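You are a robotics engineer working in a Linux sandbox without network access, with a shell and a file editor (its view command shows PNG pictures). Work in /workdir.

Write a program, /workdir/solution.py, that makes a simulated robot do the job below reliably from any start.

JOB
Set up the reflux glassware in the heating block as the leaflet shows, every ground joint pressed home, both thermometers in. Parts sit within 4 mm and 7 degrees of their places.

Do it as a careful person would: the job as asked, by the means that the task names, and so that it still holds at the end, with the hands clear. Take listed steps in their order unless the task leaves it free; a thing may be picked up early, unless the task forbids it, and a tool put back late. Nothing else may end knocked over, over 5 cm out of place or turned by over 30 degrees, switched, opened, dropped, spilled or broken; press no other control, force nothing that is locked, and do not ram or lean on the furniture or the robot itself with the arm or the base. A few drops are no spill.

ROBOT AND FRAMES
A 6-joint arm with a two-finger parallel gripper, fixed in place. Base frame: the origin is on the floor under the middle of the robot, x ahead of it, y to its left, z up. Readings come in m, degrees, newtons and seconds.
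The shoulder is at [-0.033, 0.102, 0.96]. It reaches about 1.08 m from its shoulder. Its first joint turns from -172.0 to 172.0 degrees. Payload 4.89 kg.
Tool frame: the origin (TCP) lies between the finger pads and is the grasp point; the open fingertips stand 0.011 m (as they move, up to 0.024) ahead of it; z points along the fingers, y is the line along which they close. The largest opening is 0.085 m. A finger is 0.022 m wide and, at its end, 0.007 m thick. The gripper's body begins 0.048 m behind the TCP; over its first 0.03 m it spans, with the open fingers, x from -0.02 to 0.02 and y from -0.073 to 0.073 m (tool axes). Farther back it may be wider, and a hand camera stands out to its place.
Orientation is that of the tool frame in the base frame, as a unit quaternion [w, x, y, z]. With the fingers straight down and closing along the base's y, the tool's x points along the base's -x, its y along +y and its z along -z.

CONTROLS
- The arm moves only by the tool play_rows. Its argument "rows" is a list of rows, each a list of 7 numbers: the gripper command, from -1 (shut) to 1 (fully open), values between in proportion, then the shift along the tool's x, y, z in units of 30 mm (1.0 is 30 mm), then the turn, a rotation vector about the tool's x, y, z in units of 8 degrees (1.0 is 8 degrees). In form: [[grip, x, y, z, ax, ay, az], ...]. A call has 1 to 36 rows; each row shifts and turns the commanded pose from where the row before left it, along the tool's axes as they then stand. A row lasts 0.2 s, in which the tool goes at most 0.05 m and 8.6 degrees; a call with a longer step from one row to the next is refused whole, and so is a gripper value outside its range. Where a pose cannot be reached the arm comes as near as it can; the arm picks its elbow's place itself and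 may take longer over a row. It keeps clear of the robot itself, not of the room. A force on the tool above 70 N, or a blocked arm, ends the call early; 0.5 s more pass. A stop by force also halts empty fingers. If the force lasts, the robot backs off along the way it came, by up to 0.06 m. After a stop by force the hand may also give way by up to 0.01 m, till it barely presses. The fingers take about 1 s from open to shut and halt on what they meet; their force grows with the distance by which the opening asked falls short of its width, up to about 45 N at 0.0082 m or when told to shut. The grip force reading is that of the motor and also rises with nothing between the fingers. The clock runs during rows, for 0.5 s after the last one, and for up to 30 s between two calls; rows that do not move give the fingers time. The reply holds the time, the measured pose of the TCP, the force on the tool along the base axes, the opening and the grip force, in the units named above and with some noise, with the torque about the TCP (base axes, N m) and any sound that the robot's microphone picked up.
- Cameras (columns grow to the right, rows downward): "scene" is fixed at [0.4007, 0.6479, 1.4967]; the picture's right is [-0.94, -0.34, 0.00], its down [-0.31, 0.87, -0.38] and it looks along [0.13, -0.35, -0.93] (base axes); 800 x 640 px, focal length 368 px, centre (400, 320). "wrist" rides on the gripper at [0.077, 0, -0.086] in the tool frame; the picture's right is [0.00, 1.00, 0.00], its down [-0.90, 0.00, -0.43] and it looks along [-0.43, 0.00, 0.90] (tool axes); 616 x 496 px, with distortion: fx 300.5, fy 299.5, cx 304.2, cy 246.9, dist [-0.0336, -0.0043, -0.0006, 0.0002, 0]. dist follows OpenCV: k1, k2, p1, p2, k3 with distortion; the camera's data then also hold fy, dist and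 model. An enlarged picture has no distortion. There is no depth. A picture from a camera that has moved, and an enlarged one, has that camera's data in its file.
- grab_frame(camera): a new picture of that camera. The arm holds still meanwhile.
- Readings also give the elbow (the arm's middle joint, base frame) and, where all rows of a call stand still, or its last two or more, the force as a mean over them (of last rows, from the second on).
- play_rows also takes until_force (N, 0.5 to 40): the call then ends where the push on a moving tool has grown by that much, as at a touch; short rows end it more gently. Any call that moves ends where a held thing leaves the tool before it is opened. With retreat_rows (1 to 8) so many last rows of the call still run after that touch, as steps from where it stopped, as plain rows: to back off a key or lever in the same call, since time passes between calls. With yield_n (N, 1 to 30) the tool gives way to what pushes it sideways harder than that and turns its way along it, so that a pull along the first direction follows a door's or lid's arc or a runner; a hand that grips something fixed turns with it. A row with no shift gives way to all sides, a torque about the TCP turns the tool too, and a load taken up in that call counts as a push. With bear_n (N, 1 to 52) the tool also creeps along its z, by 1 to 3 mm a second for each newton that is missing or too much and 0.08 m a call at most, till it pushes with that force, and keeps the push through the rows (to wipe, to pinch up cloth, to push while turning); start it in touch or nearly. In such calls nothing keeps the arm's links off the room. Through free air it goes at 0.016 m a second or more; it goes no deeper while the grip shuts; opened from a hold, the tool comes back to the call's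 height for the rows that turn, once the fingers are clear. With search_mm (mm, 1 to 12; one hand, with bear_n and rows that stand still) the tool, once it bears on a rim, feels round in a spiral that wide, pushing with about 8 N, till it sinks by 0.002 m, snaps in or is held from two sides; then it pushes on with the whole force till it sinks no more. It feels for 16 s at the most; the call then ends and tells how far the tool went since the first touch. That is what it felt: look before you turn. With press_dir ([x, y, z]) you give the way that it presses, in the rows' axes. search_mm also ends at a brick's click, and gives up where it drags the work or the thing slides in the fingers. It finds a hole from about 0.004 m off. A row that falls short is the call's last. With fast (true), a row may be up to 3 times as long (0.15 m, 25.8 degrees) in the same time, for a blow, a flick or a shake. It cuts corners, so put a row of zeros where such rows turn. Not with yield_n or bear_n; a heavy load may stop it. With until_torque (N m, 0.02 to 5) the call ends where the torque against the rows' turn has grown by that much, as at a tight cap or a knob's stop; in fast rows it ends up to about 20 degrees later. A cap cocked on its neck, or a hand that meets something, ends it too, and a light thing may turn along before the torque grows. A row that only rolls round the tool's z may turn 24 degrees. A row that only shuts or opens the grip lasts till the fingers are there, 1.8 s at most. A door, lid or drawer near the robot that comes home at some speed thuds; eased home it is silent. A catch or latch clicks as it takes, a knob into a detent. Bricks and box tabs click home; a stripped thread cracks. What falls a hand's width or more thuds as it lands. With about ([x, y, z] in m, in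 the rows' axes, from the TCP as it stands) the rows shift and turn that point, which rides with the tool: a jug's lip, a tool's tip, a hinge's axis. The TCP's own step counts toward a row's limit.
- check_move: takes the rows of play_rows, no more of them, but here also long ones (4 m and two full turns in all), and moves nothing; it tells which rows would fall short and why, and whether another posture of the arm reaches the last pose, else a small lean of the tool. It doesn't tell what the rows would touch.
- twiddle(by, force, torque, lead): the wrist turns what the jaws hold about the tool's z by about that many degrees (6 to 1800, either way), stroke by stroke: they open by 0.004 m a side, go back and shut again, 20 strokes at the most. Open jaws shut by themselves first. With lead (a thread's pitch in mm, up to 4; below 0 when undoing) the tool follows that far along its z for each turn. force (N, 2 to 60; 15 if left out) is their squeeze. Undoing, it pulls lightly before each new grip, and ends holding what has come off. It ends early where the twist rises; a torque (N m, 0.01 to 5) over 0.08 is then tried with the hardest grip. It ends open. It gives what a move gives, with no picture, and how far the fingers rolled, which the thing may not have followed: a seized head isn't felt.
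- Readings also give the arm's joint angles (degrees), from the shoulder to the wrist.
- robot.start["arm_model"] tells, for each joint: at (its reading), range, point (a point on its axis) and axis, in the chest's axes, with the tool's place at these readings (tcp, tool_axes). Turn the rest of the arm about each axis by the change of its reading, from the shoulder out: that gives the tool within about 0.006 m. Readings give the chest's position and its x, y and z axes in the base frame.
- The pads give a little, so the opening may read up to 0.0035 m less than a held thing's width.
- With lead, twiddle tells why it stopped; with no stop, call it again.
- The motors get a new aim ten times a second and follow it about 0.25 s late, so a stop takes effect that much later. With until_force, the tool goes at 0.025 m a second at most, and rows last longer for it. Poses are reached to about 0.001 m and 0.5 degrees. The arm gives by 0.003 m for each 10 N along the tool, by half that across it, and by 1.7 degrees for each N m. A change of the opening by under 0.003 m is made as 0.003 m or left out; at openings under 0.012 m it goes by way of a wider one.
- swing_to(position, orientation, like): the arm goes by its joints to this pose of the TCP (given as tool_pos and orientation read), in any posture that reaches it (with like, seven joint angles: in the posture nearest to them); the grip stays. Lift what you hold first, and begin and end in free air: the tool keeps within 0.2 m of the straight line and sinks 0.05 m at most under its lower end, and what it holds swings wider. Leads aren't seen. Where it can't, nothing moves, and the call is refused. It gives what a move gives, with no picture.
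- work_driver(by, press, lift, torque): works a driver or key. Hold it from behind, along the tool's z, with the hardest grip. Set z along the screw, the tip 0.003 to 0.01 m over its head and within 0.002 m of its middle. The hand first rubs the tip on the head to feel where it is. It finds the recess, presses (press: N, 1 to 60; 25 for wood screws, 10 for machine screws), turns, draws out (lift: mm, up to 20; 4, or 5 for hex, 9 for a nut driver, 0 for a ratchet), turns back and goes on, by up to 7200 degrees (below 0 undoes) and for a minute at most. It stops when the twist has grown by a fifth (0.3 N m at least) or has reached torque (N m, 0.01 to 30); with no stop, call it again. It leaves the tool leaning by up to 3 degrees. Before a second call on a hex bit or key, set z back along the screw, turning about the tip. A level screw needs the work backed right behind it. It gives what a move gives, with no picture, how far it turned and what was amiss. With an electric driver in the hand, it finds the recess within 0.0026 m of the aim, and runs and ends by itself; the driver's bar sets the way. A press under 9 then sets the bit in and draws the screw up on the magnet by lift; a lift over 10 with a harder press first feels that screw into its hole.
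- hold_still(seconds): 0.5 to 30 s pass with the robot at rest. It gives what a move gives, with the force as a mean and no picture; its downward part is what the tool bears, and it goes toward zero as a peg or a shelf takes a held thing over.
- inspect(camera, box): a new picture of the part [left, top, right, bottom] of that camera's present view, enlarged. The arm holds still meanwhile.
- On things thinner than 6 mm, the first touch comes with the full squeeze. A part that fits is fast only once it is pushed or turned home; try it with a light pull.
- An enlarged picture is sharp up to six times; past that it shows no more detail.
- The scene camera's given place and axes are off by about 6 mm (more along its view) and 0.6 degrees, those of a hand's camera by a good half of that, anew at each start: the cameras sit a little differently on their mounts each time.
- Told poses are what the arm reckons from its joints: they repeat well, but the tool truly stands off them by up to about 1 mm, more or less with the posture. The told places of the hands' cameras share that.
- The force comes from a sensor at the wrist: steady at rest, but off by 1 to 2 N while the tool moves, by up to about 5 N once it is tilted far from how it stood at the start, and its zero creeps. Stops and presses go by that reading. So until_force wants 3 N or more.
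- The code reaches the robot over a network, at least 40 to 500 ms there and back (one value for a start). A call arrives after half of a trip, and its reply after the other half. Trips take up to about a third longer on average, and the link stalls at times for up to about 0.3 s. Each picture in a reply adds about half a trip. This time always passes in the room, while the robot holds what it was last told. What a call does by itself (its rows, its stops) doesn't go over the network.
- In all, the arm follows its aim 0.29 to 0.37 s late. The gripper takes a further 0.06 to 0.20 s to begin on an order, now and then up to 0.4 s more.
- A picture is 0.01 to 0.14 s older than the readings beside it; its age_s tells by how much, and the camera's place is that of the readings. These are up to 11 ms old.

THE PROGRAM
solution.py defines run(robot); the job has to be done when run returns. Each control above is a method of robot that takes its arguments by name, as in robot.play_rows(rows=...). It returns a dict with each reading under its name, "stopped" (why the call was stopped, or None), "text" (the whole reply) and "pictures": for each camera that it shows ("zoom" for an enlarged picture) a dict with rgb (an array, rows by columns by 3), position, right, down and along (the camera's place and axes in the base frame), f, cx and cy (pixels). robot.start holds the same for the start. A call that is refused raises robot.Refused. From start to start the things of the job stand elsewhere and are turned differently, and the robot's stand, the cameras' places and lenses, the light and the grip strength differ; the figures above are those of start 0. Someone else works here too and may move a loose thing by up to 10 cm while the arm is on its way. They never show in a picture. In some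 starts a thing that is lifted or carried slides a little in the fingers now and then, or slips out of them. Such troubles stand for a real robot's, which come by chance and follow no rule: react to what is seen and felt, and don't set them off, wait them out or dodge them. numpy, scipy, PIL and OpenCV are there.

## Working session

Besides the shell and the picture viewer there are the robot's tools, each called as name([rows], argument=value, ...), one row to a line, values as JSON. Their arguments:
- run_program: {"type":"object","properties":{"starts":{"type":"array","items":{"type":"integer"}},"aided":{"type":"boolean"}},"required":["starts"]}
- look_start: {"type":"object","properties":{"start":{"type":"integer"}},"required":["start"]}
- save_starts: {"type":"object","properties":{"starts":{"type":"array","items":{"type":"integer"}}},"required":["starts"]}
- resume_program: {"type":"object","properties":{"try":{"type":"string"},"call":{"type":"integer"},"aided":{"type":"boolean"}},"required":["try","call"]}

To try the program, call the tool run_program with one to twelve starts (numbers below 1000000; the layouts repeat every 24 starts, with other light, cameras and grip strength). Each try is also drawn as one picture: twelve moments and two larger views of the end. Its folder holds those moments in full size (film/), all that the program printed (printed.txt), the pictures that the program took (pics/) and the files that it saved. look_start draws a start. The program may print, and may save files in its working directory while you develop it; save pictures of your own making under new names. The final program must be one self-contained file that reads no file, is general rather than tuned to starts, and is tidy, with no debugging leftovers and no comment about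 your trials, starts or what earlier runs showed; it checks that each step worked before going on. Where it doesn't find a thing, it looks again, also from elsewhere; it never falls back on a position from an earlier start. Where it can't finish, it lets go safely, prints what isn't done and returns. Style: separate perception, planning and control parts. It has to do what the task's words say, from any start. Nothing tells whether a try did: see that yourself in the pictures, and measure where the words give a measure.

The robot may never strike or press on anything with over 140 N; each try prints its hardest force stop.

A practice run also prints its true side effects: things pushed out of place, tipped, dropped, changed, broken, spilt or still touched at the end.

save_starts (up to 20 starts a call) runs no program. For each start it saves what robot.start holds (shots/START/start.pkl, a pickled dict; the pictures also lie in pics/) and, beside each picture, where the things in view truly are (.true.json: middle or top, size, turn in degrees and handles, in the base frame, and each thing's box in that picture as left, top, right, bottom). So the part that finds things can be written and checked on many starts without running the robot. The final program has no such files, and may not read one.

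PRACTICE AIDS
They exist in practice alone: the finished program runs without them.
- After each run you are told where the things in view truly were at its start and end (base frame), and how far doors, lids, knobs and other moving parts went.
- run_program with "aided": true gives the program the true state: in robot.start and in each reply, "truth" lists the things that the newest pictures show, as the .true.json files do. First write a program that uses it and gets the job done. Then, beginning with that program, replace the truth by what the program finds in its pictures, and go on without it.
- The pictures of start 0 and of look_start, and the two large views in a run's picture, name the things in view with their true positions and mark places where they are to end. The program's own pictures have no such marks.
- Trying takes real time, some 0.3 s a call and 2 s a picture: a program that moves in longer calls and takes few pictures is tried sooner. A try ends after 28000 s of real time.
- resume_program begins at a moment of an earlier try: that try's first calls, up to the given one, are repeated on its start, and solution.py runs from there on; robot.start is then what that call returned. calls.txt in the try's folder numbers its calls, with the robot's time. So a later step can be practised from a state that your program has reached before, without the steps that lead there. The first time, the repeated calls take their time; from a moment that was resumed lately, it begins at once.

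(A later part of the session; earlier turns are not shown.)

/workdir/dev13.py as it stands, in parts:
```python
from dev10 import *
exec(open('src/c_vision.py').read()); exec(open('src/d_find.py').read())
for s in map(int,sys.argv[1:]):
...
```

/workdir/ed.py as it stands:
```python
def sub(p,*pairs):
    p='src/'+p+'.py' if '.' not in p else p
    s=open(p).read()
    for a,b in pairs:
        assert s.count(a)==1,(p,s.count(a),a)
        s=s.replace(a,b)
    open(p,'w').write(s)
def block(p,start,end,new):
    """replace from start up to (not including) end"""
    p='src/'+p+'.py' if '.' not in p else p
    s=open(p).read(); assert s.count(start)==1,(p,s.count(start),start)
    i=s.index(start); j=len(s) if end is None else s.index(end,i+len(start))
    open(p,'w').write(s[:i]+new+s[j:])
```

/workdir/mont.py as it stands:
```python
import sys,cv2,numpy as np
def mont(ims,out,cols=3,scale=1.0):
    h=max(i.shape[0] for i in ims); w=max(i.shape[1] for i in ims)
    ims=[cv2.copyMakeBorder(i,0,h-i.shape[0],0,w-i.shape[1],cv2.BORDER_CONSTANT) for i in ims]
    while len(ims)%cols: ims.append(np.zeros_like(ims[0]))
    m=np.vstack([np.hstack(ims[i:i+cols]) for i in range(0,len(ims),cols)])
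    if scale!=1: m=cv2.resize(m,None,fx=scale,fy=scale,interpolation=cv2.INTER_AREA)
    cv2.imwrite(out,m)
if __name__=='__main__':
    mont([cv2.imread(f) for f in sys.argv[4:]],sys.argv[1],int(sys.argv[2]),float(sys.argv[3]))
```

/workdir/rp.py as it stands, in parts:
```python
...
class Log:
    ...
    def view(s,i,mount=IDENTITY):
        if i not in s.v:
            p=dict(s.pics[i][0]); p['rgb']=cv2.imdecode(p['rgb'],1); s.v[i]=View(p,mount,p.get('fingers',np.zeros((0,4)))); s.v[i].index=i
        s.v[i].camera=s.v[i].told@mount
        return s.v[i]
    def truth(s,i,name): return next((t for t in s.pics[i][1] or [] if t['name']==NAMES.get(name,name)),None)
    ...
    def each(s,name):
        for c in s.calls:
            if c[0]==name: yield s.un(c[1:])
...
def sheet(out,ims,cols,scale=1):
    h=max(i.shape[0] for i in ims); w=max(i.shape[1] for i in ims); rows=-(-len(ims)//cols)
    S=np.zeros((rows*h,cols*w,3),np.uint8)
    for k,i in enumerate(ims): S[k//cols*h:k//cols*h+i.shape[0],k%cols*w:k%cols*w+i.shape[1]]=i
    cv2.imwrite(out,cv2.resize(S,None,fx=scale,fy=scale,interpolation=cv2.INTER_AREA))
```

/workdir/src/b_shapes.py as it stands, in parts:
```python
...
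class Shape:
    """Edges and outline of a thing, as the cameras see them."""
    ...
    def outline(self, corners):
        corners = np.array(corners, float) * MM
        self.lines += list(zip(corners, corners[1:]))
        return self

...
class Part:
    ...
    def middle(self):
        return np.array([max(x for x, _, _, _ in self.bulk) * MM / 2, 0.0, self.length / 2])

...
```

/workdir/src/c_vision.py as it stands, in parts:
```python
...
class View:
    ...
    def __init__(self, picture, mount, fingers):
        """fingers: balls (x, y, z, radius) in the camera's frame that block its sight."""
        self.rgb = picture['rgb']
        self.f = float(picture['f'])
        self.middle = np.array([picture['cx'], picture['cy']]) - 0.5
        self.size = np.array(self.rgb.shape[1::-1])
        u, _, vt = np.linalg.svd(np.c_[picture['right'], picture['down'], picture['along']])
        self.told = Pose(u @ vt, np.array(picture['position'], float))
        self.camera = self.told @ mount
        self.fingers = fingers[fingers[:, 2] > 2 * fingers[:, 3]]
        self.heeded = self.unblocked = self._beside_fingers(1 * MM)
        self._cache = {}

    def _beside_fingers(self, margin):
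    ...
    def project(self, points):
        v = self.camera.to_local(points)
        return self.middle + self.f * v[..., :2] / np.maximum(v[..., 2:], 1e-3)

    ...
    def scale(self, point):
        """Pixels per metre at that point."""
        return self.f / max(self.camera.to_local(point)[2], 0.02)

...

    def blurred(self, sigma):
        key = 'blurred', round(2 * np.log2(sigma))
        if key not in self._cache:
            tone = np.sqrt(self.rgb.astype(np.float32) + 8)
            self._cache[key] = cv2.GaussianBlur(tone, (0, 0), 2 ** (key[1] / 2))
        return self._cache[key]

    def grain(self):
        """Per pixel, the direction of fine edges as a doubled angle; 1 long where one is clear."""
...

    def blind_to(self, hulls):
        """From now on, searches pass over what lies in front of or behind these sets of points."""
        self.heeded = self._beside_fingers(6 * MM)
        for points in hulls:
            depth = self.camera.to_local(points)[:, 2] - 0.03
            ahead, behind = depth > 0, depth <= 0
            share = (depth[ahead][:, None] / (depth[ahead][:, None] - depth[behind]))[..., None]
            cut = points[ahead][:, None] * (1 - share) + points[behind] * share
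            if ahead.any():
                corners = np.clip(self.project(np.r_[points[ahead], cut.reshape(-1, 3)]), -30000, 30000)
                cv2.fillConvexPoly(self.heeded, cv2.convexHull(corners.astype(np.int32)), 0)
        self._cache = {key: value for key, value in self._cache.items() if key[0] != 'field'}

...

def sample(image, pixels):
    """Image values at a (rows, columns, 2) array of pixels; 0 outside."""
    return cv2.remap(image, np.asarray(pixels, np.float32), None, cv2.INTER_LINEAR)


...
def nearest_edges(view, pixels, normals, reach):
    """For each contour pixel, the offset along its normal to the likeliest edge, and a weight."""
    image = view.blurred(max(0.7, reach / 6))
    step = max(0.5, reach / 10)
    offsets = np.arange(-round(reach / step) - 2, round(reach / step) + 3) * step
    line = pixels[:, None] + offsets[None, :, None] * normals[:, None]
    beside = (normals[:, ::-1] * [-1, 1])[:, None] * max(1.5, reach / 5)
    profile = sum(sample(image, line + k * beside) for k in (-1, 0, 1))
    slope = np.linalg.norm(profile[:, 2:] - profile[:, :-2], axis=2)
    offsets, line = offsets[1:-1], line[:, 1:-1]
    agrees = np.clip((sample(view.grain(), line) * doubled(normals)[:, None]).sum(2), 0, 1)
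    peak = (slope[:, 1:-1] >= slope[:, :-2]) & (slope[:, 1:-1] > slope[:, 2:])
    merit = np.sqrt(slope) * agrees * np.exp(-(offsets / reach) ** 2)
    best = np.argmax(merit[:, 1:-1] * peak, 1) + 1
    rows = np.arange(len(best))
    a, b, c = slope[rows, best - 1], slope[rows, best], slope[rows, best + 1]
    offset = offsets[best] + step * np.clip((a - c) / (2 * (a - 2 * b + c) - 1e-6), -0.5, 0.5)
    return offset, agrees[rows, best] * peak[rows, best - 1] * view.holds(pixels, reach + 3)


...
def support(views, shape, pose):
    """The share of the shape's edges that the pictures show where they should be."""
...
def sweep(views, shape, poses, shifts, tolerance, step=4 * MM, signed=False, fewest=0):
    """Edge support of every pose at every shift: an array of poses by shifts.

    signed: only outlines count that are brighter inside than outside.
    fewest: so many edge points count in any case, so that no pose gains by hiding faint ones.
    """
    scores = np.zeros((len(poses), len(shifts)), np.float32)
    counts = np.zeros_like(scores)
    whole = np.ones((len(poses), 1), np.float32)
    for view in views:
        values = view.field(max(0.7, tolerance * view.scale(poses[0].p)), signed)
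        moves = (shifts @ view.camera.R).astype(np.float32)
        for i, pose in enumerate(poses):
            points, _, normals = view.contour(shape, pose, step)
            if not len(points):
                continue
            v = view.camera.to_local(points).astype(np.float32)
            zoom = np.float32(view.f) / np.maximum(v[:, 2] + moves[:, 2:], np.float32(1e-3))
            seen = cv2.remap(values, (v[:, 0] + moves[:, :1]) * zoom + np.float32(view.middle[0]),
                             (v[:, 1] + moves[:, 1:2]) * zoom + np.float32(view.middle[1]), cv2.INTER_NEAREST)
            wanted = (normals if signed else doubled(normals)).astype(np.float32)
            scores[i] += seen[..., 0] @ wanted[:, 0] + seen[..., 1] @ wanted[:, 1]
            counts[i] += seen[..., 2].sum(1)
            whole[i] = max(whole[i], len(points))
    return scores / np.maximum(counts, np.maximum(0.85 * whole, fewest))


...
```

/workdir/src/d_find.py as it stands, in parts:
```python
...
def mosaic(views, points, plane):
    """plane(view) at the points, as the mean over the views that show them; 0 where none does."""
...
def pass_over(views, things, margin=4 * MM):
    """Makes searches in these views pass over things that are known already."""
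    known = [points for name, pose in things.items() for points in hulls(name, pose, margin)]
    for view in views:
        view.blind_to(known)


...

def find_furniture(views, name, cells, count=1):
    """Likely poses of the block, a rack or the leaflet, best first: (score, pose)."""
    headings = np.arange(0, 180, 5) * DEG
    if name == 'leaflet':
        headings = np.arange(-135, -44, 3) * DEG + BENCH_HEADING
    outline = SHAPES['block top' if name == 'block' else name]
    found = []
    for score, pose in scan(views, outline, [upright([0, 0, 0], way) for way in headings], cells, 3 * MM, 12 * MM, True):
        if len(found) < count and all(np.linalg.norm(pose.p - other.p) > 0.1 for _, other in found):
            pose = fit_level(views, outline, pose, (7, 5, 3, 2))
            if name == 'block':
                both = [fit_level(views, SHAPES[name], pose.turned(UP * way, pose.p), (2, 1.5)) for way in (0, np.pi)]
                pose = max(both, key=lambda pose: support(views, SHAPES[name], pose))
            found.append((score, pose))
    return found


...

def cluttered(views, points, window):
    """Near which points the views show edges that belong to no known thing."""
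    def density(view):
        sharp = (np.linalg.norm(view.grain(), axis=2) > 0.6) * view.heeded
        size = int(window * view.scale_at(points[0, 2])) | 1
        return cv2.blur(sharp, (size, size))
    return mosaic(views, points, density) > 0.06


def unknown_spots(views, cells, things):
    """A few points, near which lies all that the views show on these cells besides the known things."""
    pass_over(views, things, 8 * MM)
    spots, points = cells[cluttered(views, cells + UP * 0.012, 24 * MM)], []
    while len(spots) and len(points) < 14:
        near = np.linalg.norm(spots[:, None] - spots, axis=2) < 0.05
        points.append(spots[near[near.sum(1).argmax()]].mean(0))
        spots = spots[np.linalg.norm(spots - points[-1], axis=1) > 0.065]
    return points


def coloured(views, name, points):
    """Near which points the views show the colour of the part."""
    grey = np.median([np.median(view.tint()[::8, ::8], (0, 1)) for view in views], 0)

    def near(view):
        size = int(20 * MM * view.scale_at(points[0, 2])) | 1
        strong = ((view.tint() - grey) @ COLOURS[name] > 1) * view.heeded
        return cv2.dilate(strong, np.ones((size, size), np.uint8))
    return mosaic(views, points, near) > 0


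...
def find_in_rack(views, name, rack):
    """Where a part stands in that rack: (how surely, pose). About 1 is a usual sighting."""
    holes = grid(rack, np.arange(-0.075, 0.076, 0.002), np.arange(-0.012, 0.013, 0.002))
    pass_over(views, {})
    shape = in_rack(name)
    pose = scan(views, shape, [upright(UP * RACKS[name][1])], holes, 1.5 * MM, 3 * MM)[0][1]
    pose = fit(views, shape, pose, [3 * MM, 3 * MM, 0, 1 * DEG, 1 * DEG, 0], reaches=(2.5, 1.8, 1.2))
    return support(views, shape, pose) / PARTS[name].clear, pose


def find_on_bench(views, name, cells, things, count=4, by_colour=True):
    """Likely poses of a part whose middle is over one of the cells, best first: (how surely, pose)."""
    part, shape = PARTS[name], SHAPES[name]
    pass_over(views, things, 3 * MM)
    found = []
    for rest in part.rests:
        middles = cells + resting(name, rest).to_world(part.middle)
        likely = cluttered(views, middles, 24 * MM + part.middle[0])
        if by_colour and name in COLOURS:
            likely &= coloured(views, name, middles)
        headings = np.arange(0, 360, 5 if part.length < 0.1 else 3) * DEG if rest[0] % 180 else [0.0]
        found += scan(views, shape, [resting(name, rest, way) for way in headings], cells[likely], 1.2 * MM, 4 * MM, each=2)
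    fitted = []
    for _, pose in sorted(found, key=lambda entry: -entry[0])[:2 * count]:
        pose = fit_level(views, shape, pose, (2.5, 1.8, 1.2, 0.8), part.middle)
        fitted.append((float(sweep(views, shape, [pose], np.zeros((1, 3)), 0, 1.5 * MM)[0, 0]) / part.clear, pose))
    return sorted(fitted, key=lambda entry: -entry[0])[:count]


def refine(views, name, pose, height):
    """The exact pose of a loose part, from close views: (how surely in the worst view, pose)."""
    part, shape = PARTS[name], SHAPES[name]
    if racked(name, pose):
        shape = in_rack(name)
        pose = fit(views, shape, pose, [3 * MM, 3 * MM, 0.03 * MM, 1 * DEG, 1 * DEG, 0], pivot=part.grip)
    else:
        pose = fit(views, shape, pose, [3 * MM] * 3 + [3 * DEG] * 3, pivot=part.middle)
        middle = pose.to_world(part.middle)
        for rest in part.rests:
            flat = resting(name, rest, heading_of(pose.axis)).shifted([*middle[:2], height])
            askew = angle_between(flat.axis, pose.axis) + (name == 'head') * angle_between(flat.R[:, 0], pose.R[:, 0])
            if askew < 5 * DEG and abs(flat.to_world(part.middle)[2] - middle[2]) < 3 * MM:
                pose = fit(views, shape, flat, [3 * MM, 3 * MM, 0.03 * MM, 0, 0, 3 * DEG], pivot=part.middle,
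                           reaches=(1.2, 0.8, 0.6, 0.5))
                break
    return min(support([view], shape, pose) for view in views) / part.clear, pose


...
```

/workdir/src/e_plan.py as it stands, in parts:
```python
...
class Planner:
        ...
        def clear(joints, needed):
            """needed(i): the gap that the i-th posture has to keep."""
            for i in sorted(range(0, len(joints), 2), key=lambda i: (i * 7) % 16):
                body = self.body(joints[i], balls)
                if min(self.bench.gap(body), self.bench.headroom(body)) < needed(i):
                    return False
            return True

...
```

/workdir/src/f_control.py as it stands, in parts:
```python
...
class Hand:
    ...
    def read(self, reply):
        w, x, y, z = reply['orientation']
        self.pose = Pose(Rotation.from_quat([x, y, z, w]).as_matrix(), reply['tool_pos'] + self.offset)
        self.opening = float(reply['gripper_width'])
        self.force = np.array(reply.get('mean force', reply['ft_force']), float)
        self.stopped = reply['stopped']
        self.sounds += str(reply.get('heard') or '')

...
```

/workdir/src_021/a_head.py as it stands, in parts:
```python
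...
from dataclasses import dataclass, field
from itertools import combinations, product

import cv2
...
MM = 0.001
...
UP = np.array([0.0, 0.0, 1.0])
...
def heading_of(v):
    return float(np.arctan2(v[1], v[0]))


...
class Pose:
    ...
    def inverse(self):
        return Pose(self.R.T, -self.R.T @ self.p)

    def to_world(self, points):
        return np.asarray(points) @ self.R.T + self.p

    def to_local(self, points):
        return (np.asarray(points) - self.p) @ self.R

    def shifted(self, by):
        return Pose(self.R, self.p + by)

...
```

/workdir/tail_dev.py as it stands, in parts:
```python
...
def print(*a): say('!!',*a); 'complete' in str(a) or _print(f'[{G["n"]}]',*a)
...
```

resume_program(try="024_start49", call=75, aided=true)

```text
start 49: the program ran to its end; ended at 343 s after 2 calls; force stops 0; side effects: reaction vial is still touched; picture: runs/025_start49/film.png
truly, at the start (base frame, m): heating block middle [0.606, 0.464, 0.759], turned -136.0 degrees; reaction vial middle [0.317, 0.798, 0.78], turned -55.0 degrees; stem thermometer middle [0.851, 0.407, 0.831], turned -47.0 degrees; dial thermometer middle [0.782, 0.254, 0.75], turned -91.0 degrees; two-necked head middle [0.726, 0.488, 0.749], turned 149.0 degrees; thermometer adapter middle [0.483, 0.628, 0.751], turned -163.0 degrees; air condenser middle [0.453, 0.795, 0.811], turned -38.0 degrees; drying tube middle [0.504, 0.493, 0.75], turned 25.0 degrees
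truly, at the end (base frame, m): heating block middle [0.606, 0.462, 0.759], turned -134.0 degrees; reaction vial middle [0.606, 0.461, 0.788], turned -101.0 degrees; dial thermometer middle [0.782, 0.254, 0.75], turned -91.0 degrees; two-necked head middle [0.726, 0.488, 0.749], turned 149.0 degrees; thermometer adapter middle [0.483, 0.628, 0.751], turned -163.0 degrees; air condenser middle [0.453, 0.795, 0.811], turned -38.0 degrees; drying tube middle [0.504, 0.493, 0.75], turned 25.0 degrees; glassware stand middle [0.837, 0.424, 0.765], turned -47.0 degrees; glassware stand middle [0.497, 0.761, 0.757], turned -38.0 degrees; leaflet middle [0.811, 0.801, 0.873], turned -33.0 degrees
clock: 321.7
tool_pos: [0.6065, 0.4637, 0.8349]
orientation: [0.0, 0.925, -0.38, 0.001]
ft_force: [0.4, 2.2, -0.2]
mean force: [0.21, 2.0, -0.02]
ft_torque: [0.21, 0.06, -0.01]
gripper_width: 0.0276
grip_force: 36.2
joint angles: [29.6, 39.9, 0.0, 82.4, 122.3, 90.1, -105.7]
elbow: [0.2941, 0.1409, 1.2862]
joints allow a turn about the tool's z of: [280.0, -70.0]
chest position: [-0.0002, -0.0, 0.9599]
chest axes: [[1.0, 0.0, 0.0], [0.0, 1.0, -0.0001], [0.0, 0.0001, 1.0]]
clock: 341.7
tool_pos: [0.606, 0.4615, 0.8067]
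orientation: [-0.001, 0.921, -0.389, 0.004]
ft_force: [4.9, 3.6, 5.7]
mean force: [0.76, 0.53, 5.05]
ft_torque: [-0.03, -0.09, 0.05]
gripper_width: 0.0276
grip_force: 36.2
joint angles: [29.5, 41.7, 0.0, 84.1, 126.2, 90.3, -104.7]
elbow: [0.3031, 0.145, 1.2771]
joints allow a turn about the tool's z of: [280.0, -70.0]
the tool went since the first touch: [-0.0007, -0.0021, 0.0001]
chest position: [-0.0002, -0.0001, 0.9599]
chest axes: [[1.0, 0.0, 0.0], [0.0, 1.0, 0.0], [0.0, 0.0, 1.0]]
[-0.0005 -0.0022 -0.0282]
clock: 343.1
tool_pos: [0.606, 0.4615, 0.8067]
orientation: [-0.001, 0.921, -0.39, 0.004]
ft_force: [4.6, 3.9, 5.5]
mean force: [4.57, 3.89, 5.59]
ft_torque: [-0.01, -0.06, 0.03]
gripper_width: 0.0276
grip_force: 35.6
joint angles: [29.5, 41.7, 0.0, 84.1, 126.2, 90.3, -104.6]
elbow: [0.3031, 0.145, 1.2771]
joints allow a turn about the tool's z of: [280.0, -70.0]
chest position: [-0.0002, -0.0001, 0.9599]
chest axes: [[1.0, 0.0, 0.0], [0.0, 1.0, 0.0], [0.0, 0.0, 1.0]]
[-0.0005 -0.0022 -0.0282]
```

```bash
cd /workdir && cat > solution.py <<'E'
import numpy as np
from scipy.spatial.transform import Rotation
np.set_printoptions(precision=1,suppress=True)
def run(robot):
    s=robot.start
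    w,x,y,z=s['orientation']; R=Rotation.from_quat([x,y,z,w]).as_matrix()
    d=(R.T@[0,0,-1])
    for k in range(8):
        r=robot.play_rows(rows=[[-1,*(d*0.001/0.03),0,0,0]]+[[-1,0,0,0,0,0,0]]*3)
        print((np.array(r['tool_pos'])-s['tool_pos'])*1000,np.array(r['mean force']),np.array(r['ft_torque'])*10,r['stopped'])
        if np.linalg.norm(r['mean force'])>14: break
E
```

```text
(no output)
```

resume_program(try="024_start49", call=75, aided=true)

```text
start 49: the program ran to its end; ended at 335 s after 8 calls; force stops 0; side effects: reaction vial is still touched; picture: runs/026_start49/film.png
truly, at the start (base frame, m): heating block middle [0.606, 0.464, 0.759], turned -136.0 degrees; reaction vial middle [0.317, 0.798, 0.78], turned -55.0 degrees; stem thermometer middle [0.851, 0.407, 0.831], turned -47.0 degrees; dial thermometer middle [0.782, 0.254, 0.75], turned -91.0 degrees; two-necked head middle [0.726, 0.488, 0.749], turned 149.0 degrees; thermometer adapter middle [0.483, 0.628, 0.751], turned -163.0 degrees; air condenser middle [0.453, 0.795, 0.811], turned -38.0 degrees; drying tube middle [0.504, 0.493, 0.75], turned 25.0 degrees
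truly, at the end (base frame, m): heating block middle [0.606, 0.464, 0.759], turned -136.0 degrees; reaction vial middle [0.606, 0.463, 0.809], turned -100.0 degrees; dial thermometer middle [0.782, 0.254, 0.75], turned -91.0 degrees; two-necked head middle [0.726, 0.488, 0.749], turned 149.0 degrees; thermometer adapter middle [0.483, 0.628, 0.751], turned -163.0 degrees; air condenser middle [0.453, 0.795, 0.811], turned -38.0 degrees; drying tube middle [0.504, 0.493, 0.75], turned 25.0 degrees; glassware stand middle [0.837, 0.424, 0.765], turned -47.0 degrees; glassware stand middle [0.497, 0.761, 0.757], turned -38.0 degrees; leaflet middle [0.811, 0.801, 0.873], turned -33.0 degrees
[ 0.  -0.1 -0.5] [0.2 2.5 0.8] [ 2.2  0.3 -0.1] None
[-0.1 -0.2 -0.9] [0.1 2.7 0.8] [ 1.7  0.2 -0.1] None
[ 0.   0.1 -2.1] [0.1 2.7 1.3] [1.9 0.6 0. ] None
[ 0.   0.1 -2.2] [-0.3  2.6  3.5] [1.5 1.  0. ] None
[ 0.1  0.1 -2.2] [-0.6  2.5  5. ] [1.1 1.2 0. ] None
[ 0.1  0.1 -2.2] [-0.8  2.4  5.7] [1.1 1.3 0.1] None
[ 0.   0.2 -2.2] [-1.4  2.3  7.8] [0.4 1.  0. ] None
[ 0.1 -0.1 -7.1] [-0.2  3.3  0.7] [0.8 0.7 0. ] None
```

```bash
cd /workdir && grep -n "head\|!!\|unknown" runs/024_start48/verbose.txt | cut -c1-170 | head -50; grep -n "\.force" src/*.py
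```

```text
5:[ 29 p14 ]    unknown_spots 6 0.1s
8:[ 41 p20 ]    find_on_bench head 0.47 0.41 0.39 0.36 err [-278.9   37.7    0.6] tilt 90.0/90 yaw 47.4/-57.0 9.6s
35:[ 97 p40 ] == head clock 447 cpu 117
36:[ 99 p41 ]    find_on_bench head 0.26 0.23 0.13 0.13 err [-304.5   13.2    0.6] tilt 90.0/90 yaw 128.5/-57.0 0.5s
37:[101 p42 ]    unknown_spots 0 0.1s
38:[103 p43 ]    unknown_spots 1 0.1s
39:[105 p44 ]    find_on_bench head 0.39 0.36 0.32 0.29 err [-0.2  0.4  0.6] tilt 90.0/90 yaw -56.5/-57.0 1.4s
40:[121 p52 ]    unknown_spots 2 0.4s
41:[125 p54 ]    find_on_bench head 0.38 0.37 0.35 0.32 err [  6.6 -18.2   0.6] tilt 90.0/90 yaw -145.0/-57.0 2.1s
42:[125 p54 ] !! Setback with the two-necked head: it was not found.
47:[154 p68 ]    unknown_spots 5 0.1s
48:[164 p73 ]    find_on_bench head 0.45 0.40 0.37 0.32 err [-378.   305.6    0.3] tilt 90.0/90 yaw 74.5/-57.0 6.7s
53:[168 p75 ] == head clock 805 cpu 185
54:[170 p76 ]    find_on_bench head 0.62 0.31 0.25 0.24 err [0.  0.  0.3] tilt 90.0/90 yaw -56.0/-57.0 1.0s
55:[172 p77 ]    refine head 0.67 err [-0.1  0.1  0.2] tilt 90.0/90 yaw -56.0/-57.0 0.3s
56:[172 p77 ]    grasp_to_mount head cost 0.3 lean 38 open 14 1.2s
59:[180 p79 ]    report head 0.65 0.67 [ 0.5 -0.3 -0.1] 0.0s
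60:[182 p81 ]    find_in_hand head d [ 0.3 -0.4 -0.6] [-0.4 -0.3  0.3] prior err [-0.4  0.1  0.2] tilt 0.5/1 yaw 108.0/108.0 post err [-0.3 -0.  -0.2] tilt 0.7/1 yaw 108.
65:[198 p85 ]    find_stack lean [0.1 0.1] yaw -0.4 head err [ 0.1  0.5 -0.3] tilt 0.2/0 yaw 107.6/107.0 1.8s
66:[198 p85 ]    find_in_seat head 1.12 proud 0.2 err [ 0.1  0.5 -0.3] tilt 0.2/0 yaw 107.6/107.0 0.1s
72:[210 p89 ]    find_stack lean [-0.2  0. ] yaw 0.2 head err [-0.4  0.7 -0.2] tilt 0.2/0 yaw 108.2/107.0 0.4s
123:[338 p141]    find_in_seat head 1.06 proud 0.2 err [-0.2  0.2 -0.4] tilt 1.9/2 yaw 106.5/106.0 0.1s
128:[340 p142] !! The reflux set-up is complete.
129:[340 p142] !! snaps 4 END mounted 7 clock 1446 cpu 286
src/f_control.py:27:        self.force = np.array(reply.get('mean force', reply['ft_force']), float)
```

```bash
cd /workdir && cat > e6.py <<'E'
exec(open('rp.py').read())
L=Log('024_start48')
calls=[c for c in L.each('refine') if c[0][1]=='head']
pose=calls[0][2][1]; mount=calls[0][0][0][0].told.inverse()@calls[0][0][0][0].camera
ims=[]
for i in (41,43,75,76):
    v=L.view(i,mount); c=v.project(pose.to_world(PARTS['head'].middle)); s=v.scale(pose.p)
    print(i,v.rgb.shape,s/1000,c,support([v],SHAPES['head'],pose)/0.4, np.percentile(v.rgb,[5,50,95]))
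    r=int(0.065*s); x,y=c.astype(int)
    im=cv2.copyMakeBorder(v.rgb[...,::-1],300,300,300,300,0)[y+300-r:y+300+r,x+300-r:x+300+r]
    ims.append(cv2.resize(im,(400,400),interpolation=cv2.INTER_CUBIC))
    g=(np.linalg.norm(v.grain(),axis=2)*255).astype(np.uint8)
    g=cv2.copyMakeBorder(g,300,300,300,300,0)[y+300-r:y+300+r,x+300-r:x+300+r]
    ims.append(cv2.cvtColor(cv2.resize(g,(400,400)),cv2.COLOR_GRAY2BGR))
sheet('v/h48.png',ims[::2]+ims[1::2],4)
E
python e6.py
```

```text
41 (500, 616, 3) 1.3614517917501354 [-86.36 305.52] 0.0 [ 18.  74. 135.]
43 (500, 616, 3) 2.390754811187642 [230.17 292.52] 0.39420391118312775 [34. 56. 96.]
75 (500, 616, 3) 2.857747429458869 [254.82 284.68] 0.6687586795502994 [25. 59. 90.]
76 (500, 616, 3) 3.527906249029464 [309.31 253.63] 0.9898810821840834 [18. 55. 77.]
```

View /workdir/v/h48.png

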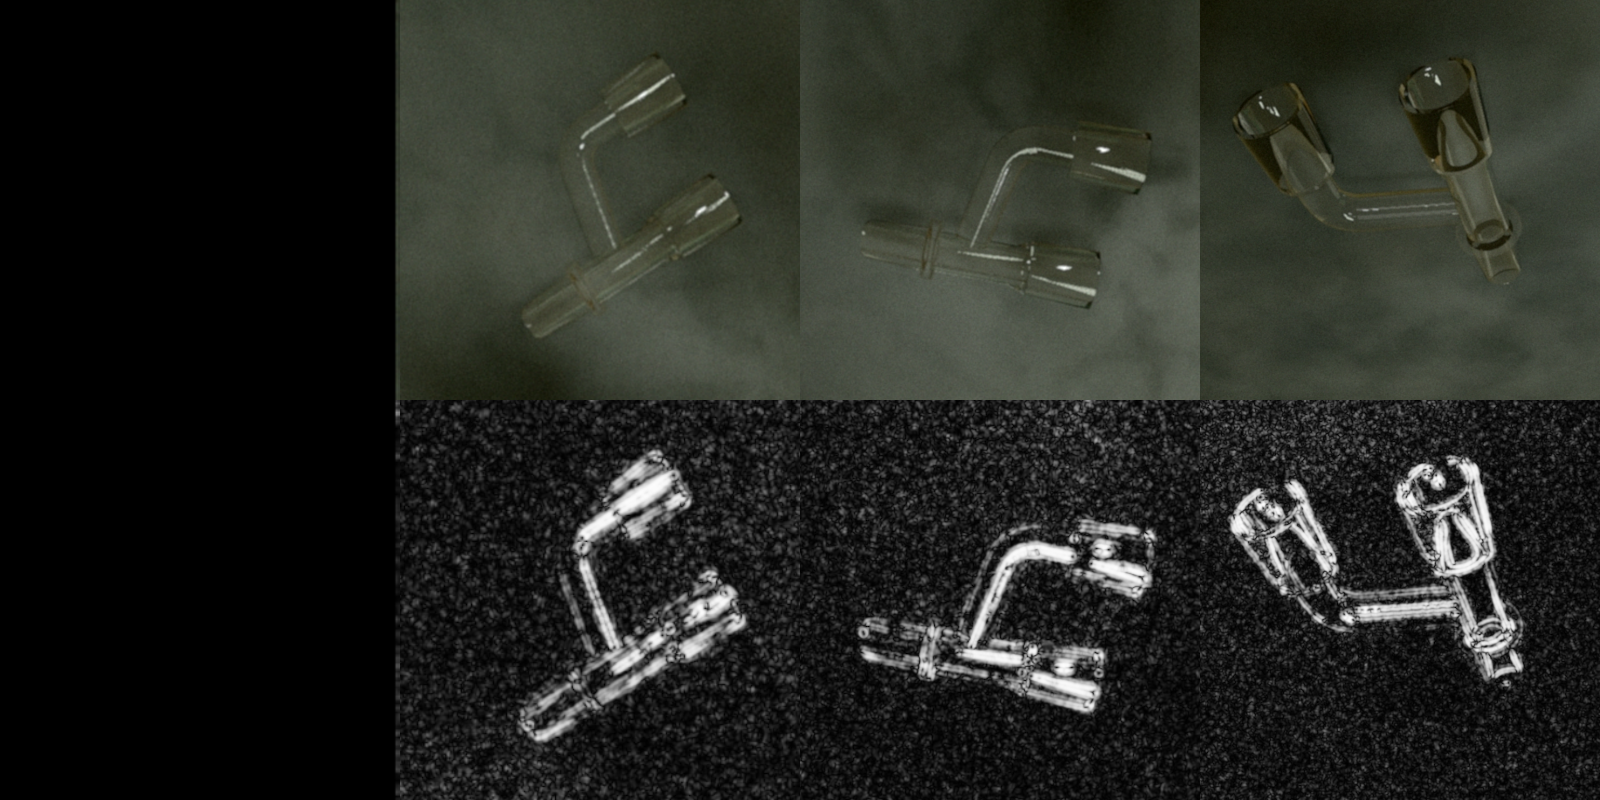

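```bash
cd /workdir && ls runs/024_start29/pics | head -8; cat > e6.py <<'E'
exec(open('rp.py').read())
ims=[]
for r in ('024_start29','024_start49'):
    fs=sorted(glob.glob(f'runs/{r}/pics/*zoom*.png'))
    ims+=[cv2.imread(fs[i]) for i in (1,2,3)]
sheet('v/p29.png',ims,3,0.7)
L=Log('024_start49')
for a,k,r in L.each('unknown_spots'):
    views,cells,things=a
    pass_over(views, things, 8 * MM)
    print(len(cells),cluttered(views, cells + UP * 0.012, 24 * MM).sum())
E
python e6.py
```

```text
000_scene.json
000_scene.png
000_wrist.json
000_wrist.png
002_zoom.json
002_zoom.png
005_zoom.json
005_zoom.png
7168 633
```

View /workdir/v/p29.png

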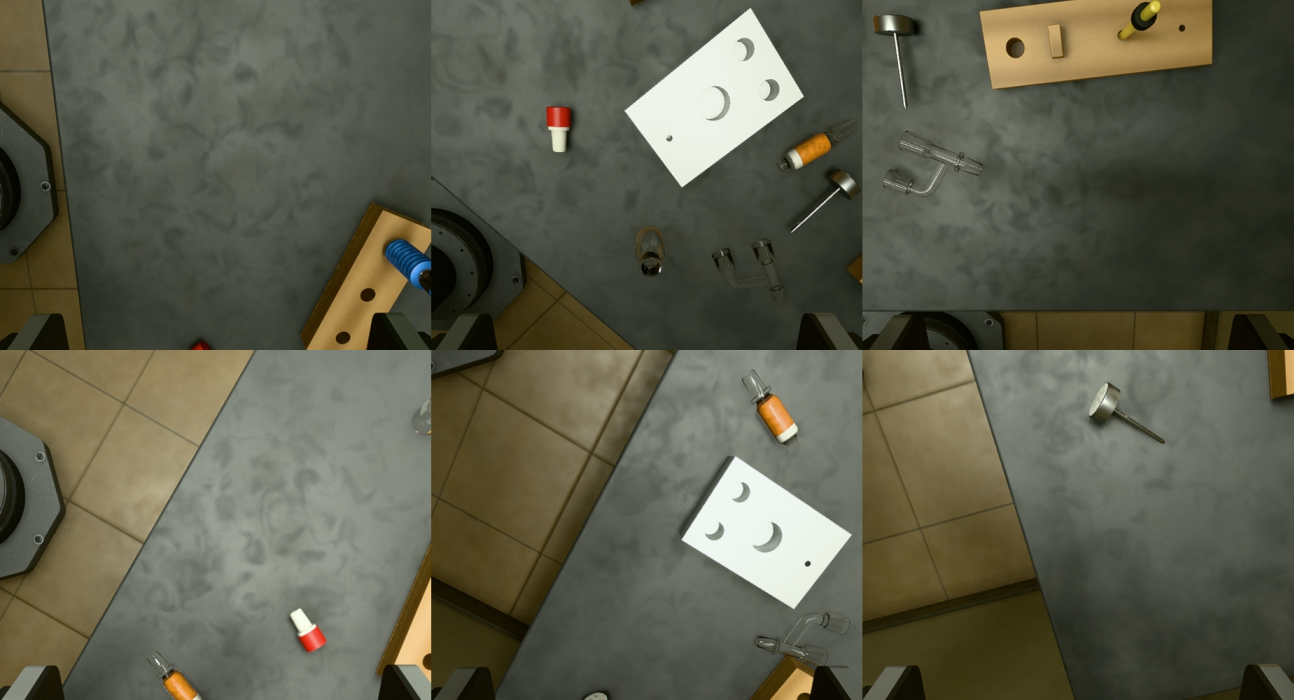

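```bash
cd /workdir && cat > e6.py <<'E'
exec(open('rp.py').read())
L=Log('024_start49')
for a,k,r in L.each('unknown_spots'):
    views,cells,things=a
    th,fr,_=next(L.each('bench'))
    print(fr.p,heading_of(fr.R[:,0])/DEG); print(fr.to_local(np.array(r)))
    pass_over(views, things, 8 * MM)
    c=cells[cluttered(views, cells + UP * 0.012, 24 * MM)]
    ims=[]
    for v in views:
        im=v.rgb[...,::-1].copy()
        for u in v.project(c+UP*0.012).astype(int):
            if abs(u).max()<2000: cv2.circle(im,tuple(map(int,u)),2,(0,0,255),-1)
        ims.append(im)
    sheet('v/p49.png',ims,4,0.6)
E
python e6.py
```

```text
[0.49 0.37 0.74] 45.0
[[ 0.49 -0.12  0.  ]
 [ 0.26 -0.09  0.  ]
 [ 0.07  0.49  0.  ]
 [ 0.11 -0.28  0.  ]
 [ 0.1   0.07  0.  ]
 [ 0.27  0.49  0.  ]
 [ 0.18  0.18  0.  ]
 [ 0.18  0.43  0.  ]
 [ 0.1   0.26  0.  ]
 [ 0.07  0.16  0.  ]
 [ 0.17  0.55  0.  ]
 [ 0.26 -0.32  0.  ]
 [ 0.29  0.56  0.  ]
 [ 0.15 -0.57  0.  ]]
```

View /workdir/v/p49.png

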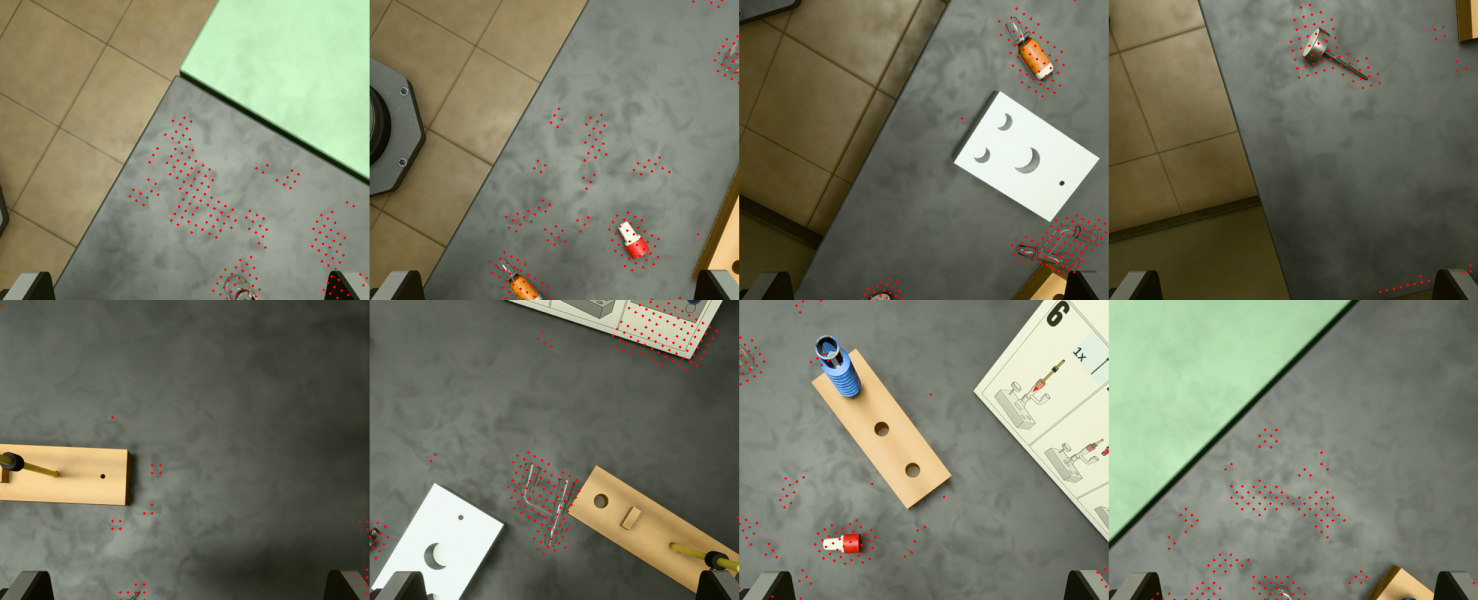

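```bash
cd /workdir && cat > e6.py <<'E'
exec(open('rp.py').read())
import os
for d in sorted(glob.glob('runs/02[1-4]*')):
    if not os.path.exists(d+'/log.pkl'): continue
    L=Log(d)
    try: th,fr,_=next(L.each('bench'))
    except StopIteration: continue
    t=next((L.truth(i,'leaflet') for i in range(len(L.pics)) if L.truth(i,'leaflet')),None)
    if t is None or 'leaflet' not in th: print(d,'none',t is None); continue
    P=th['leaflet']
    print(d,'local err',P.to_local(t['centre'])[:2]/MM,'yaw',round(heading_of(P.R[:,0])/DEG-t['yaw'],1),'truth in bench',fr.to_local(t['centre'])[:2],t['yaw'],t['size'], 'frame',fr.p[:2])
E
python e6.py
```

```text
runs/021_start0 local err [-2.12 -0.78] yaw 0.1 truth in bench [0.53 0.14] -41.0 [0.42, 0.193, 0.265] frame [0.45 0.34]
runs/021_start1 local err [49.4  -2.93] yaw 0.1 truth in bench [0.53 0.08] -33.0 [0.42, 0.193, 0.265] frame [0.49 0.37]
runs/021_start2 local err [-21.75  -1.91] yaw 0.5 truth in bench [0.54 0.05] -34.0 [0.42, 0.193, 0.265] frame [0.53 0.27]
runs/021_start4 local err [ 1.5  -1.95] yaw -0.4 truth in bench [0.54 0.02] -50.0 [0.42, 0.193, 0.265] frame [0.45 0.34]
runs/021_start5 local err [-0.48 -1.69] yaw -0.4 truth in bench [0.52 0.17] -55.0 [0.42, 0.193, 0.265] frame [0.53 0.2 ]
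runs/021_start6 local err [-0.28 -0.67] yaw -0.3 truth in bench [ 0.54 -0.06] -64.0 [0.42, 0.193, 0.265] frame [0.59 0.26]
runs/022_start10 local err [-0.12 -2.03] yaw 0.1 truth in bench [0.51 0.16] -37.0 [0.42, 0.193, 0.265] frame [0.49 0.37]
runs/022_start11 local err [0.02 0.29] yaw 0.3 truth in bench [ 0.48 -0.01] -49.0 [0.42, 0.193, 0.265] frame [0.56 0.23]
runs/022_start7 local err [-2.52 -1.06] yaw 0.0 truth in bench [ 0.53 -0.06] -49.0 [0.42, 0.193, 0.265] frame [0.56 0.3 ]
runs/022_start8 local err [ 0.82 -2.24] yaw 0.2 truth in bench [0.53 0.04] -40.0 [0.42, 0.193, 0.265] frame [0.49 0.3 ]
runs/022_start9 local err [-0.2  -1.91] yaw -0.3 truth in bench [ 0.52 -0.03] -52.0 [0.42, 0.193, 0.265] frame [0.45 0.41]
runs/023_start10 local err [-0.2  -1.95] yaw 0.1 truth in bench [0.51 0.16] -37.0 [0.42, 0.193, 0.265] frame [0.49 0.37]
runs/023_start24 local err [-1.93 -1.19] yaw 0.0 truth in bench [0.53 0.14] -41.0 [0.42, 0.193, 0.265] frame [0.46 0.34]
runs/023_start25 local err [50.41 -1.69] yaw 0.2 truth in bench [0.53 0.08] -33.0 [0.42, 0.193, 0.265] frame [0.49 0.37]
runs/023_start26 local err [-20.33  -5.02] yaw 1.9 truth in bench [0.55 0.05] -34.0 [0.42, 0.193, 0.265] frame [0.52 0.26]
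runs/023_start27 local err [52.16 -0.01] yaw 0.3 truth in bench [0.55 0.14] -57.0 [0.42, 0.193, 0.265] frame [0.49 0.3 ]
runs/023_start5 local err [ 0.09 -1.73] yaw -0.4 truth in bench [0.52 0.17] -55.0 [0.42, 0.193, 0.265] frame [0.53 0.2 ]
runs/024_start28 local err [-0.57 -0.33] yaw -0.5 truth in bench [0.54 0.03] -50.0 [0.42, 0.193, 0.265] frame [0.46 0.34]
runs/024_start30 local err [-0.83 -2.19] yaw -0.6 truth in bench [ 0.54 -0.06] -64.0 [0.42, 0.193, 0.265] frame [0.6  0.26]
runs/024_start34 local err [-1.27 -0.75] yaw -0.0 truth in bench [0.51 0.15] -37.0 [0.42, 0.193, 0.265] frame [0.49 0.37]
runs/024_start35 local err [-0.03 -1.88] yaw 0.3 truth in bench [0.48 0.  ] -49.0 [0.42, 0.193, 0.265] frame [0.57 0.23]
runs/024_start48 local err [-0.62 -0.12] yaw 0.1 truth in bench [0.53 0.14] -41.0 [0.42, 0.193, 0.265] frame [0.45 0.33]
runs/024_start49 local err [91.11 -1.85] yaw 0.1 truth in bench [0.53 0.07] -33.0 [0.42, 0.193, 0.265] frame [0.49 0.37]
runs/024_start50 local err [-42.74  -2.41] yaw 0.5 truth in bench [0.54 0.05] -34.0 [0.42, 0.193, 0.265] frame [0.53 0.27]
```

```bash
cd /workdir && cat > e6.py <<'E'
exec(open('rp.py').read())
import os
def centre_leaflet(views, pose):
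    width, depth, _ = LEAFLET / MM
    steps = np.arange(-36, 37) * 0.01
    foot = Shape().outline([(-5, -depth, 0), (5, -depth, 0)])
    edge = sweep(views, foot, [pose], steps[:, None] * pose.R[:, 0], 3 * MM, signed=True)[0]
    cover = np.convolve(edge - 0.3 * (edge != 0), np.ones(43), 'same')
    best = steps[cover > cover.max() - 0.2]
    print('   ',''.join('_' if e==0 else str(int(np.clip(e*10,0,9))) for e in edge))
    return pose.shifted(pose.R[:, 0] * best.mean())
for d in sorted(glob.glob('runs/02[3-4]*')):
    if not os.path.exists(d+'/log.pkl'): continue
    L=Log(d)
    a,k,r=next(L.each('find_all_furniture'))
    t=next((L.truth(i,'leaflet') for i in range(len(L.pics)) if L.truth(i,'leaflet')),None)
    P=r['leaflet']; pass_over(a[0],{}); Q=centre_leaflet(a[0],P)
    print(d,'local err',P.to_local(t['centre'])[:2]/MM,Q.to_local(t['centre'])[:2]/MM)
E
python e6.py
```

```text
    0000000000000005888888888888888888888888788888887888888882000000000000000
runs/023_start10 local err [-3.27  1.46] [-3.27  1.46]
    0000000000000004888878888888888888788888888888888888888881000000000000000
runs/023_start24 local err [-4.38 -5.44] [ 0.62 -5.44]
    110000000000000000004888888888888888888885888888888888888888888001000____
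runs/023_start25 local err [51.81 -5.33] [ 1.81 -5.33]
    0000000000005677766676888888888888888888787877887878884000000000012100000
runs/023_start26 local err [-28.46  -6.66] [ 1.54 -6.66]
    000000000000000__00178888887888888777777878887888877777777777750010011100
runs/023_start27 local err [54.54 -2.79] [ 4.54 -2.79]
    0110000000000007888888888888888888888888888888888888888881000010100011110
runs/023_start5 local err [-0.92 -4.92] [-0.92 -4.92]
    0000000000000005777777778887888878888888888888888888888883000000000000000
runs/024_start28 local err [-0.04  0.45] [-0.04  0.45]
    ____________________48888888888888888888888888888888888881000000000000000
runs/024_start30 local err [-2.14  4.  ] [2.86 4.  ]
    0000010000000003788888888888888888888888788888888888888883000000000000000
runs/024_start34 local err [-6.15 -2.11] [-6.15 -2.11]
    0002000000000002788877777777771787778888888888888887777771000000013000000
runs/024_start35 local err [-1.35  3.42] [-1.35  3.42]
    0010000000000005888888887888788885888888888888888888888881000000000000000
runs/024_start48 local err [1.56 3.4 ] [1.56 3.4 ]
    0001100000000000000000007777777777777777888848888888888888888888887000000
runs/024_start49 local err [91.81 -6.75] [ 1.81 -6.75]
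    0000000000068888888888888888888888888888888888888888830000000000121100000
runs/024_start50 local err [-41.91  -5.59] [-1.91 -5.59]
```

```bash
cd /workdir && cp -r src src_024 && cat ed.py && cat > e7.py <<'E'
from ed import *
sub('src/a_head.py',
 ("from itertools import combinations, product\n","from functools import lru_cache\nfrom itertools import combinations, product\n"),
 ("from scipy.spatial.transform import Rotation\n","from scipy.spatial import cKDTree\nfrom scipy.spatial.transform import Rotation\n"))
block('src/c_vision.py',"    def blurred(self, sigma):","    def blind_to(self, hulls):",'''    @lru_cache(maxsize=12)
    def blurred(self, sigma):
        return cv2.GaussianBlur(np.sqrt(self.rgb.astype(np.float32) + 8), (0, 0), sigma)

    @lru_cache(maxsize=16)
    def grain(self):
        """Per pixel, the direction of fine edges as a doubled angle; 1 long where one is clear."""
        fine = self.blurred(blur_step(0.7)) - self.blurred(blur_step(2.8))
        gx = cv2.Sobel(fine, cv2.CV_32F, 1, 0)
        gy = cv2.Sobel(fine, cv2.CV_32F, 0, 1)
        xx, yy, xy = (cv2.GaussianBlur(t.sum(2), (0, 0), 1.0) for t in (gx * gx, gy * gy, gx * gy))
        noise = np.float32(4 * np.percentile(xx + yy, 40) + 1e-3)
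        return np.dstack([xx - yy, 2 * xy]) / (xx + yy + noise)[..., None]

    @lru_cache(maxsize=16)
    def tint(self):
        """Per pixel, red against blue and green against both, as logarithms."""
        r, g, b = np.moveaxis(2 * np.log(self.blurred(2.0)), 2, 0)
        return np.dstack([r - b, g - (r + b) / 2])

''')
block('src/c_vision.py',"        self._cache = {key: value","def sample(image, pixels):",'''        self.field.cache_clear()

    @lru_cache(maxsize=16)
    def field(self, sigma, signed):
        """What searches match: the grain, or if signed the way to the brighter side; then what is heeded."""
        if signed:
            slope = np.dstack(np.gradient(np.log(self.blurred(sigma).sum(2)))[::-1]) * sigma
            values = slope / (np.linalg.norm(slope, axis=2, keepdims=True) + 0.04) * self.heeded[..., None]
        else:
            values = cv2.GaussianBlur(self.grain() * self.heeded[..., None], (0, 0), sigma)
        return np.dstack([values, self.heeded]).astype(np.float32)


def blur_step(sigma):
    """The nearest of a few degrees of blur (px), so that blurred pictures can be used again."""
    return 2 ** (round(2 * np.log2(max(sigma, 0.7))) / 2)


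''')
sub('src/c_vision.py',
 ("        self._cache = {}\n",""),
 ("view.blurred(max(0.7, reach / 6))","view.blurred(blur_step(reach / 6))"),
 ("view.field(max(0.7, tolerance * view.scale(poses[0].p)), signed)","view.field(blur_step(tolerance * view.scale(poses[0].p)), signed)"))
sub('src/d_find.py',
 ('def find_furniture(views, name, cells, count=1):','''def centre_leaflet(views, pose):
    """Slides the leaflet along its foot till it covers the most of the edge that is seen there."""
    width, depth, _ = LEAFLET
    foot = Shape().outline([(-5, -depth / MM, 0), (5, -depth / MM, 0)])
    steps = np.arange(-36, 37) * 0.01
    edge = sweep(views, foot, [pose], steps[:, None] * pose.R[:, 0], 3 * MM, signed=True)[0]
    cover = np.convolve(edge - 0.3 * (edge != 0), np.abs(steps) < width + MM, 'same')
    return pose.shifted(pose.R[:, 0] * steps[cover > cover.max() - 0.2].mean())


def find_furniture(views, name, cells, count=1):'''),
 ("""            found.append((score, pose))
    return found""","""            found.append((score, centre_leaflet(views, pose) if name == 'leaflet' else pose))
    return found"""),
 ('''def cluttered(views, points, window):
    """Near which points the views show edges that belong to no known thing."""''','''def clutter(views, points, window):
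    """Above 0 near the points where the views show more edges than a bare top has, known things aside."""'''),
 ("    return mosaic(views, points, density) > 0.06","    return mosaic(views, points, density) - 0.06"),
 ("cluttered(views, middles, 24 * MM + part.middle[0])","clutter(views, middles, 24 * MM + part.middle[0]) > 0"))
block('src/d_find.py',"    spots, points = cells[cluttered(","def coloured(",'''    weights, points = clutter(views, cells + UP * 0.012, 24 * MM), []
    while weights.max() > 0 and len(points) < 14:
        spots, shares = cells[weights > 0], weights[weights > 0]
        near = max(cKDTree(spots).query_ball_point(spots, 0.05), key=lambda near: shares[near].sum())
        points.append(spots[near].mean(0))
        weights[np.linalg.norm(cells - points[-1], axis=1) < 0.065] = 0
    return points


''')
sub('src/d_find.py',
 ('(how surely in the worst view, pose)','(how surely, pose)'),
 ("    return min(support([view], shape, pose) for view in views) / part.clear, pose","""    scores = np.array([support([view], shape, pose) for view in views]) / part.clear
    return min(scores.mean(), 2 * scores.min()), pose"""))
sub('src/f_control.py',("np.array(reply.get('mean force', reply['ft_force']), float)","np.array(reply['ft_force'], float)"))
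E
python e7.py && grep -n "cluttered" src/*.py
```

```text
def sub(p,*pairs):
    p='src/'+p+'.py' if '.' not in p else p
    s=open(p).read()
    for a,b in pairs:
        assert s.count(a)==1,(p,s.count(a),a)
        s=s.replace(a,b)
    open(p,'w').write(s)
def block(p,start,end,new):
    """replace from start up to (not including) end"""
    p='src/'+p+'.py' if '.' not in p else p
    s=open(p).read(); assert s.count(start)==1,(p,s.count(start),start)
    i=s.index(start); j=len(s) if end is None else s.index(end,i+len(start))
    open(p,'w').write(s[:i]+new+s[j:])
```

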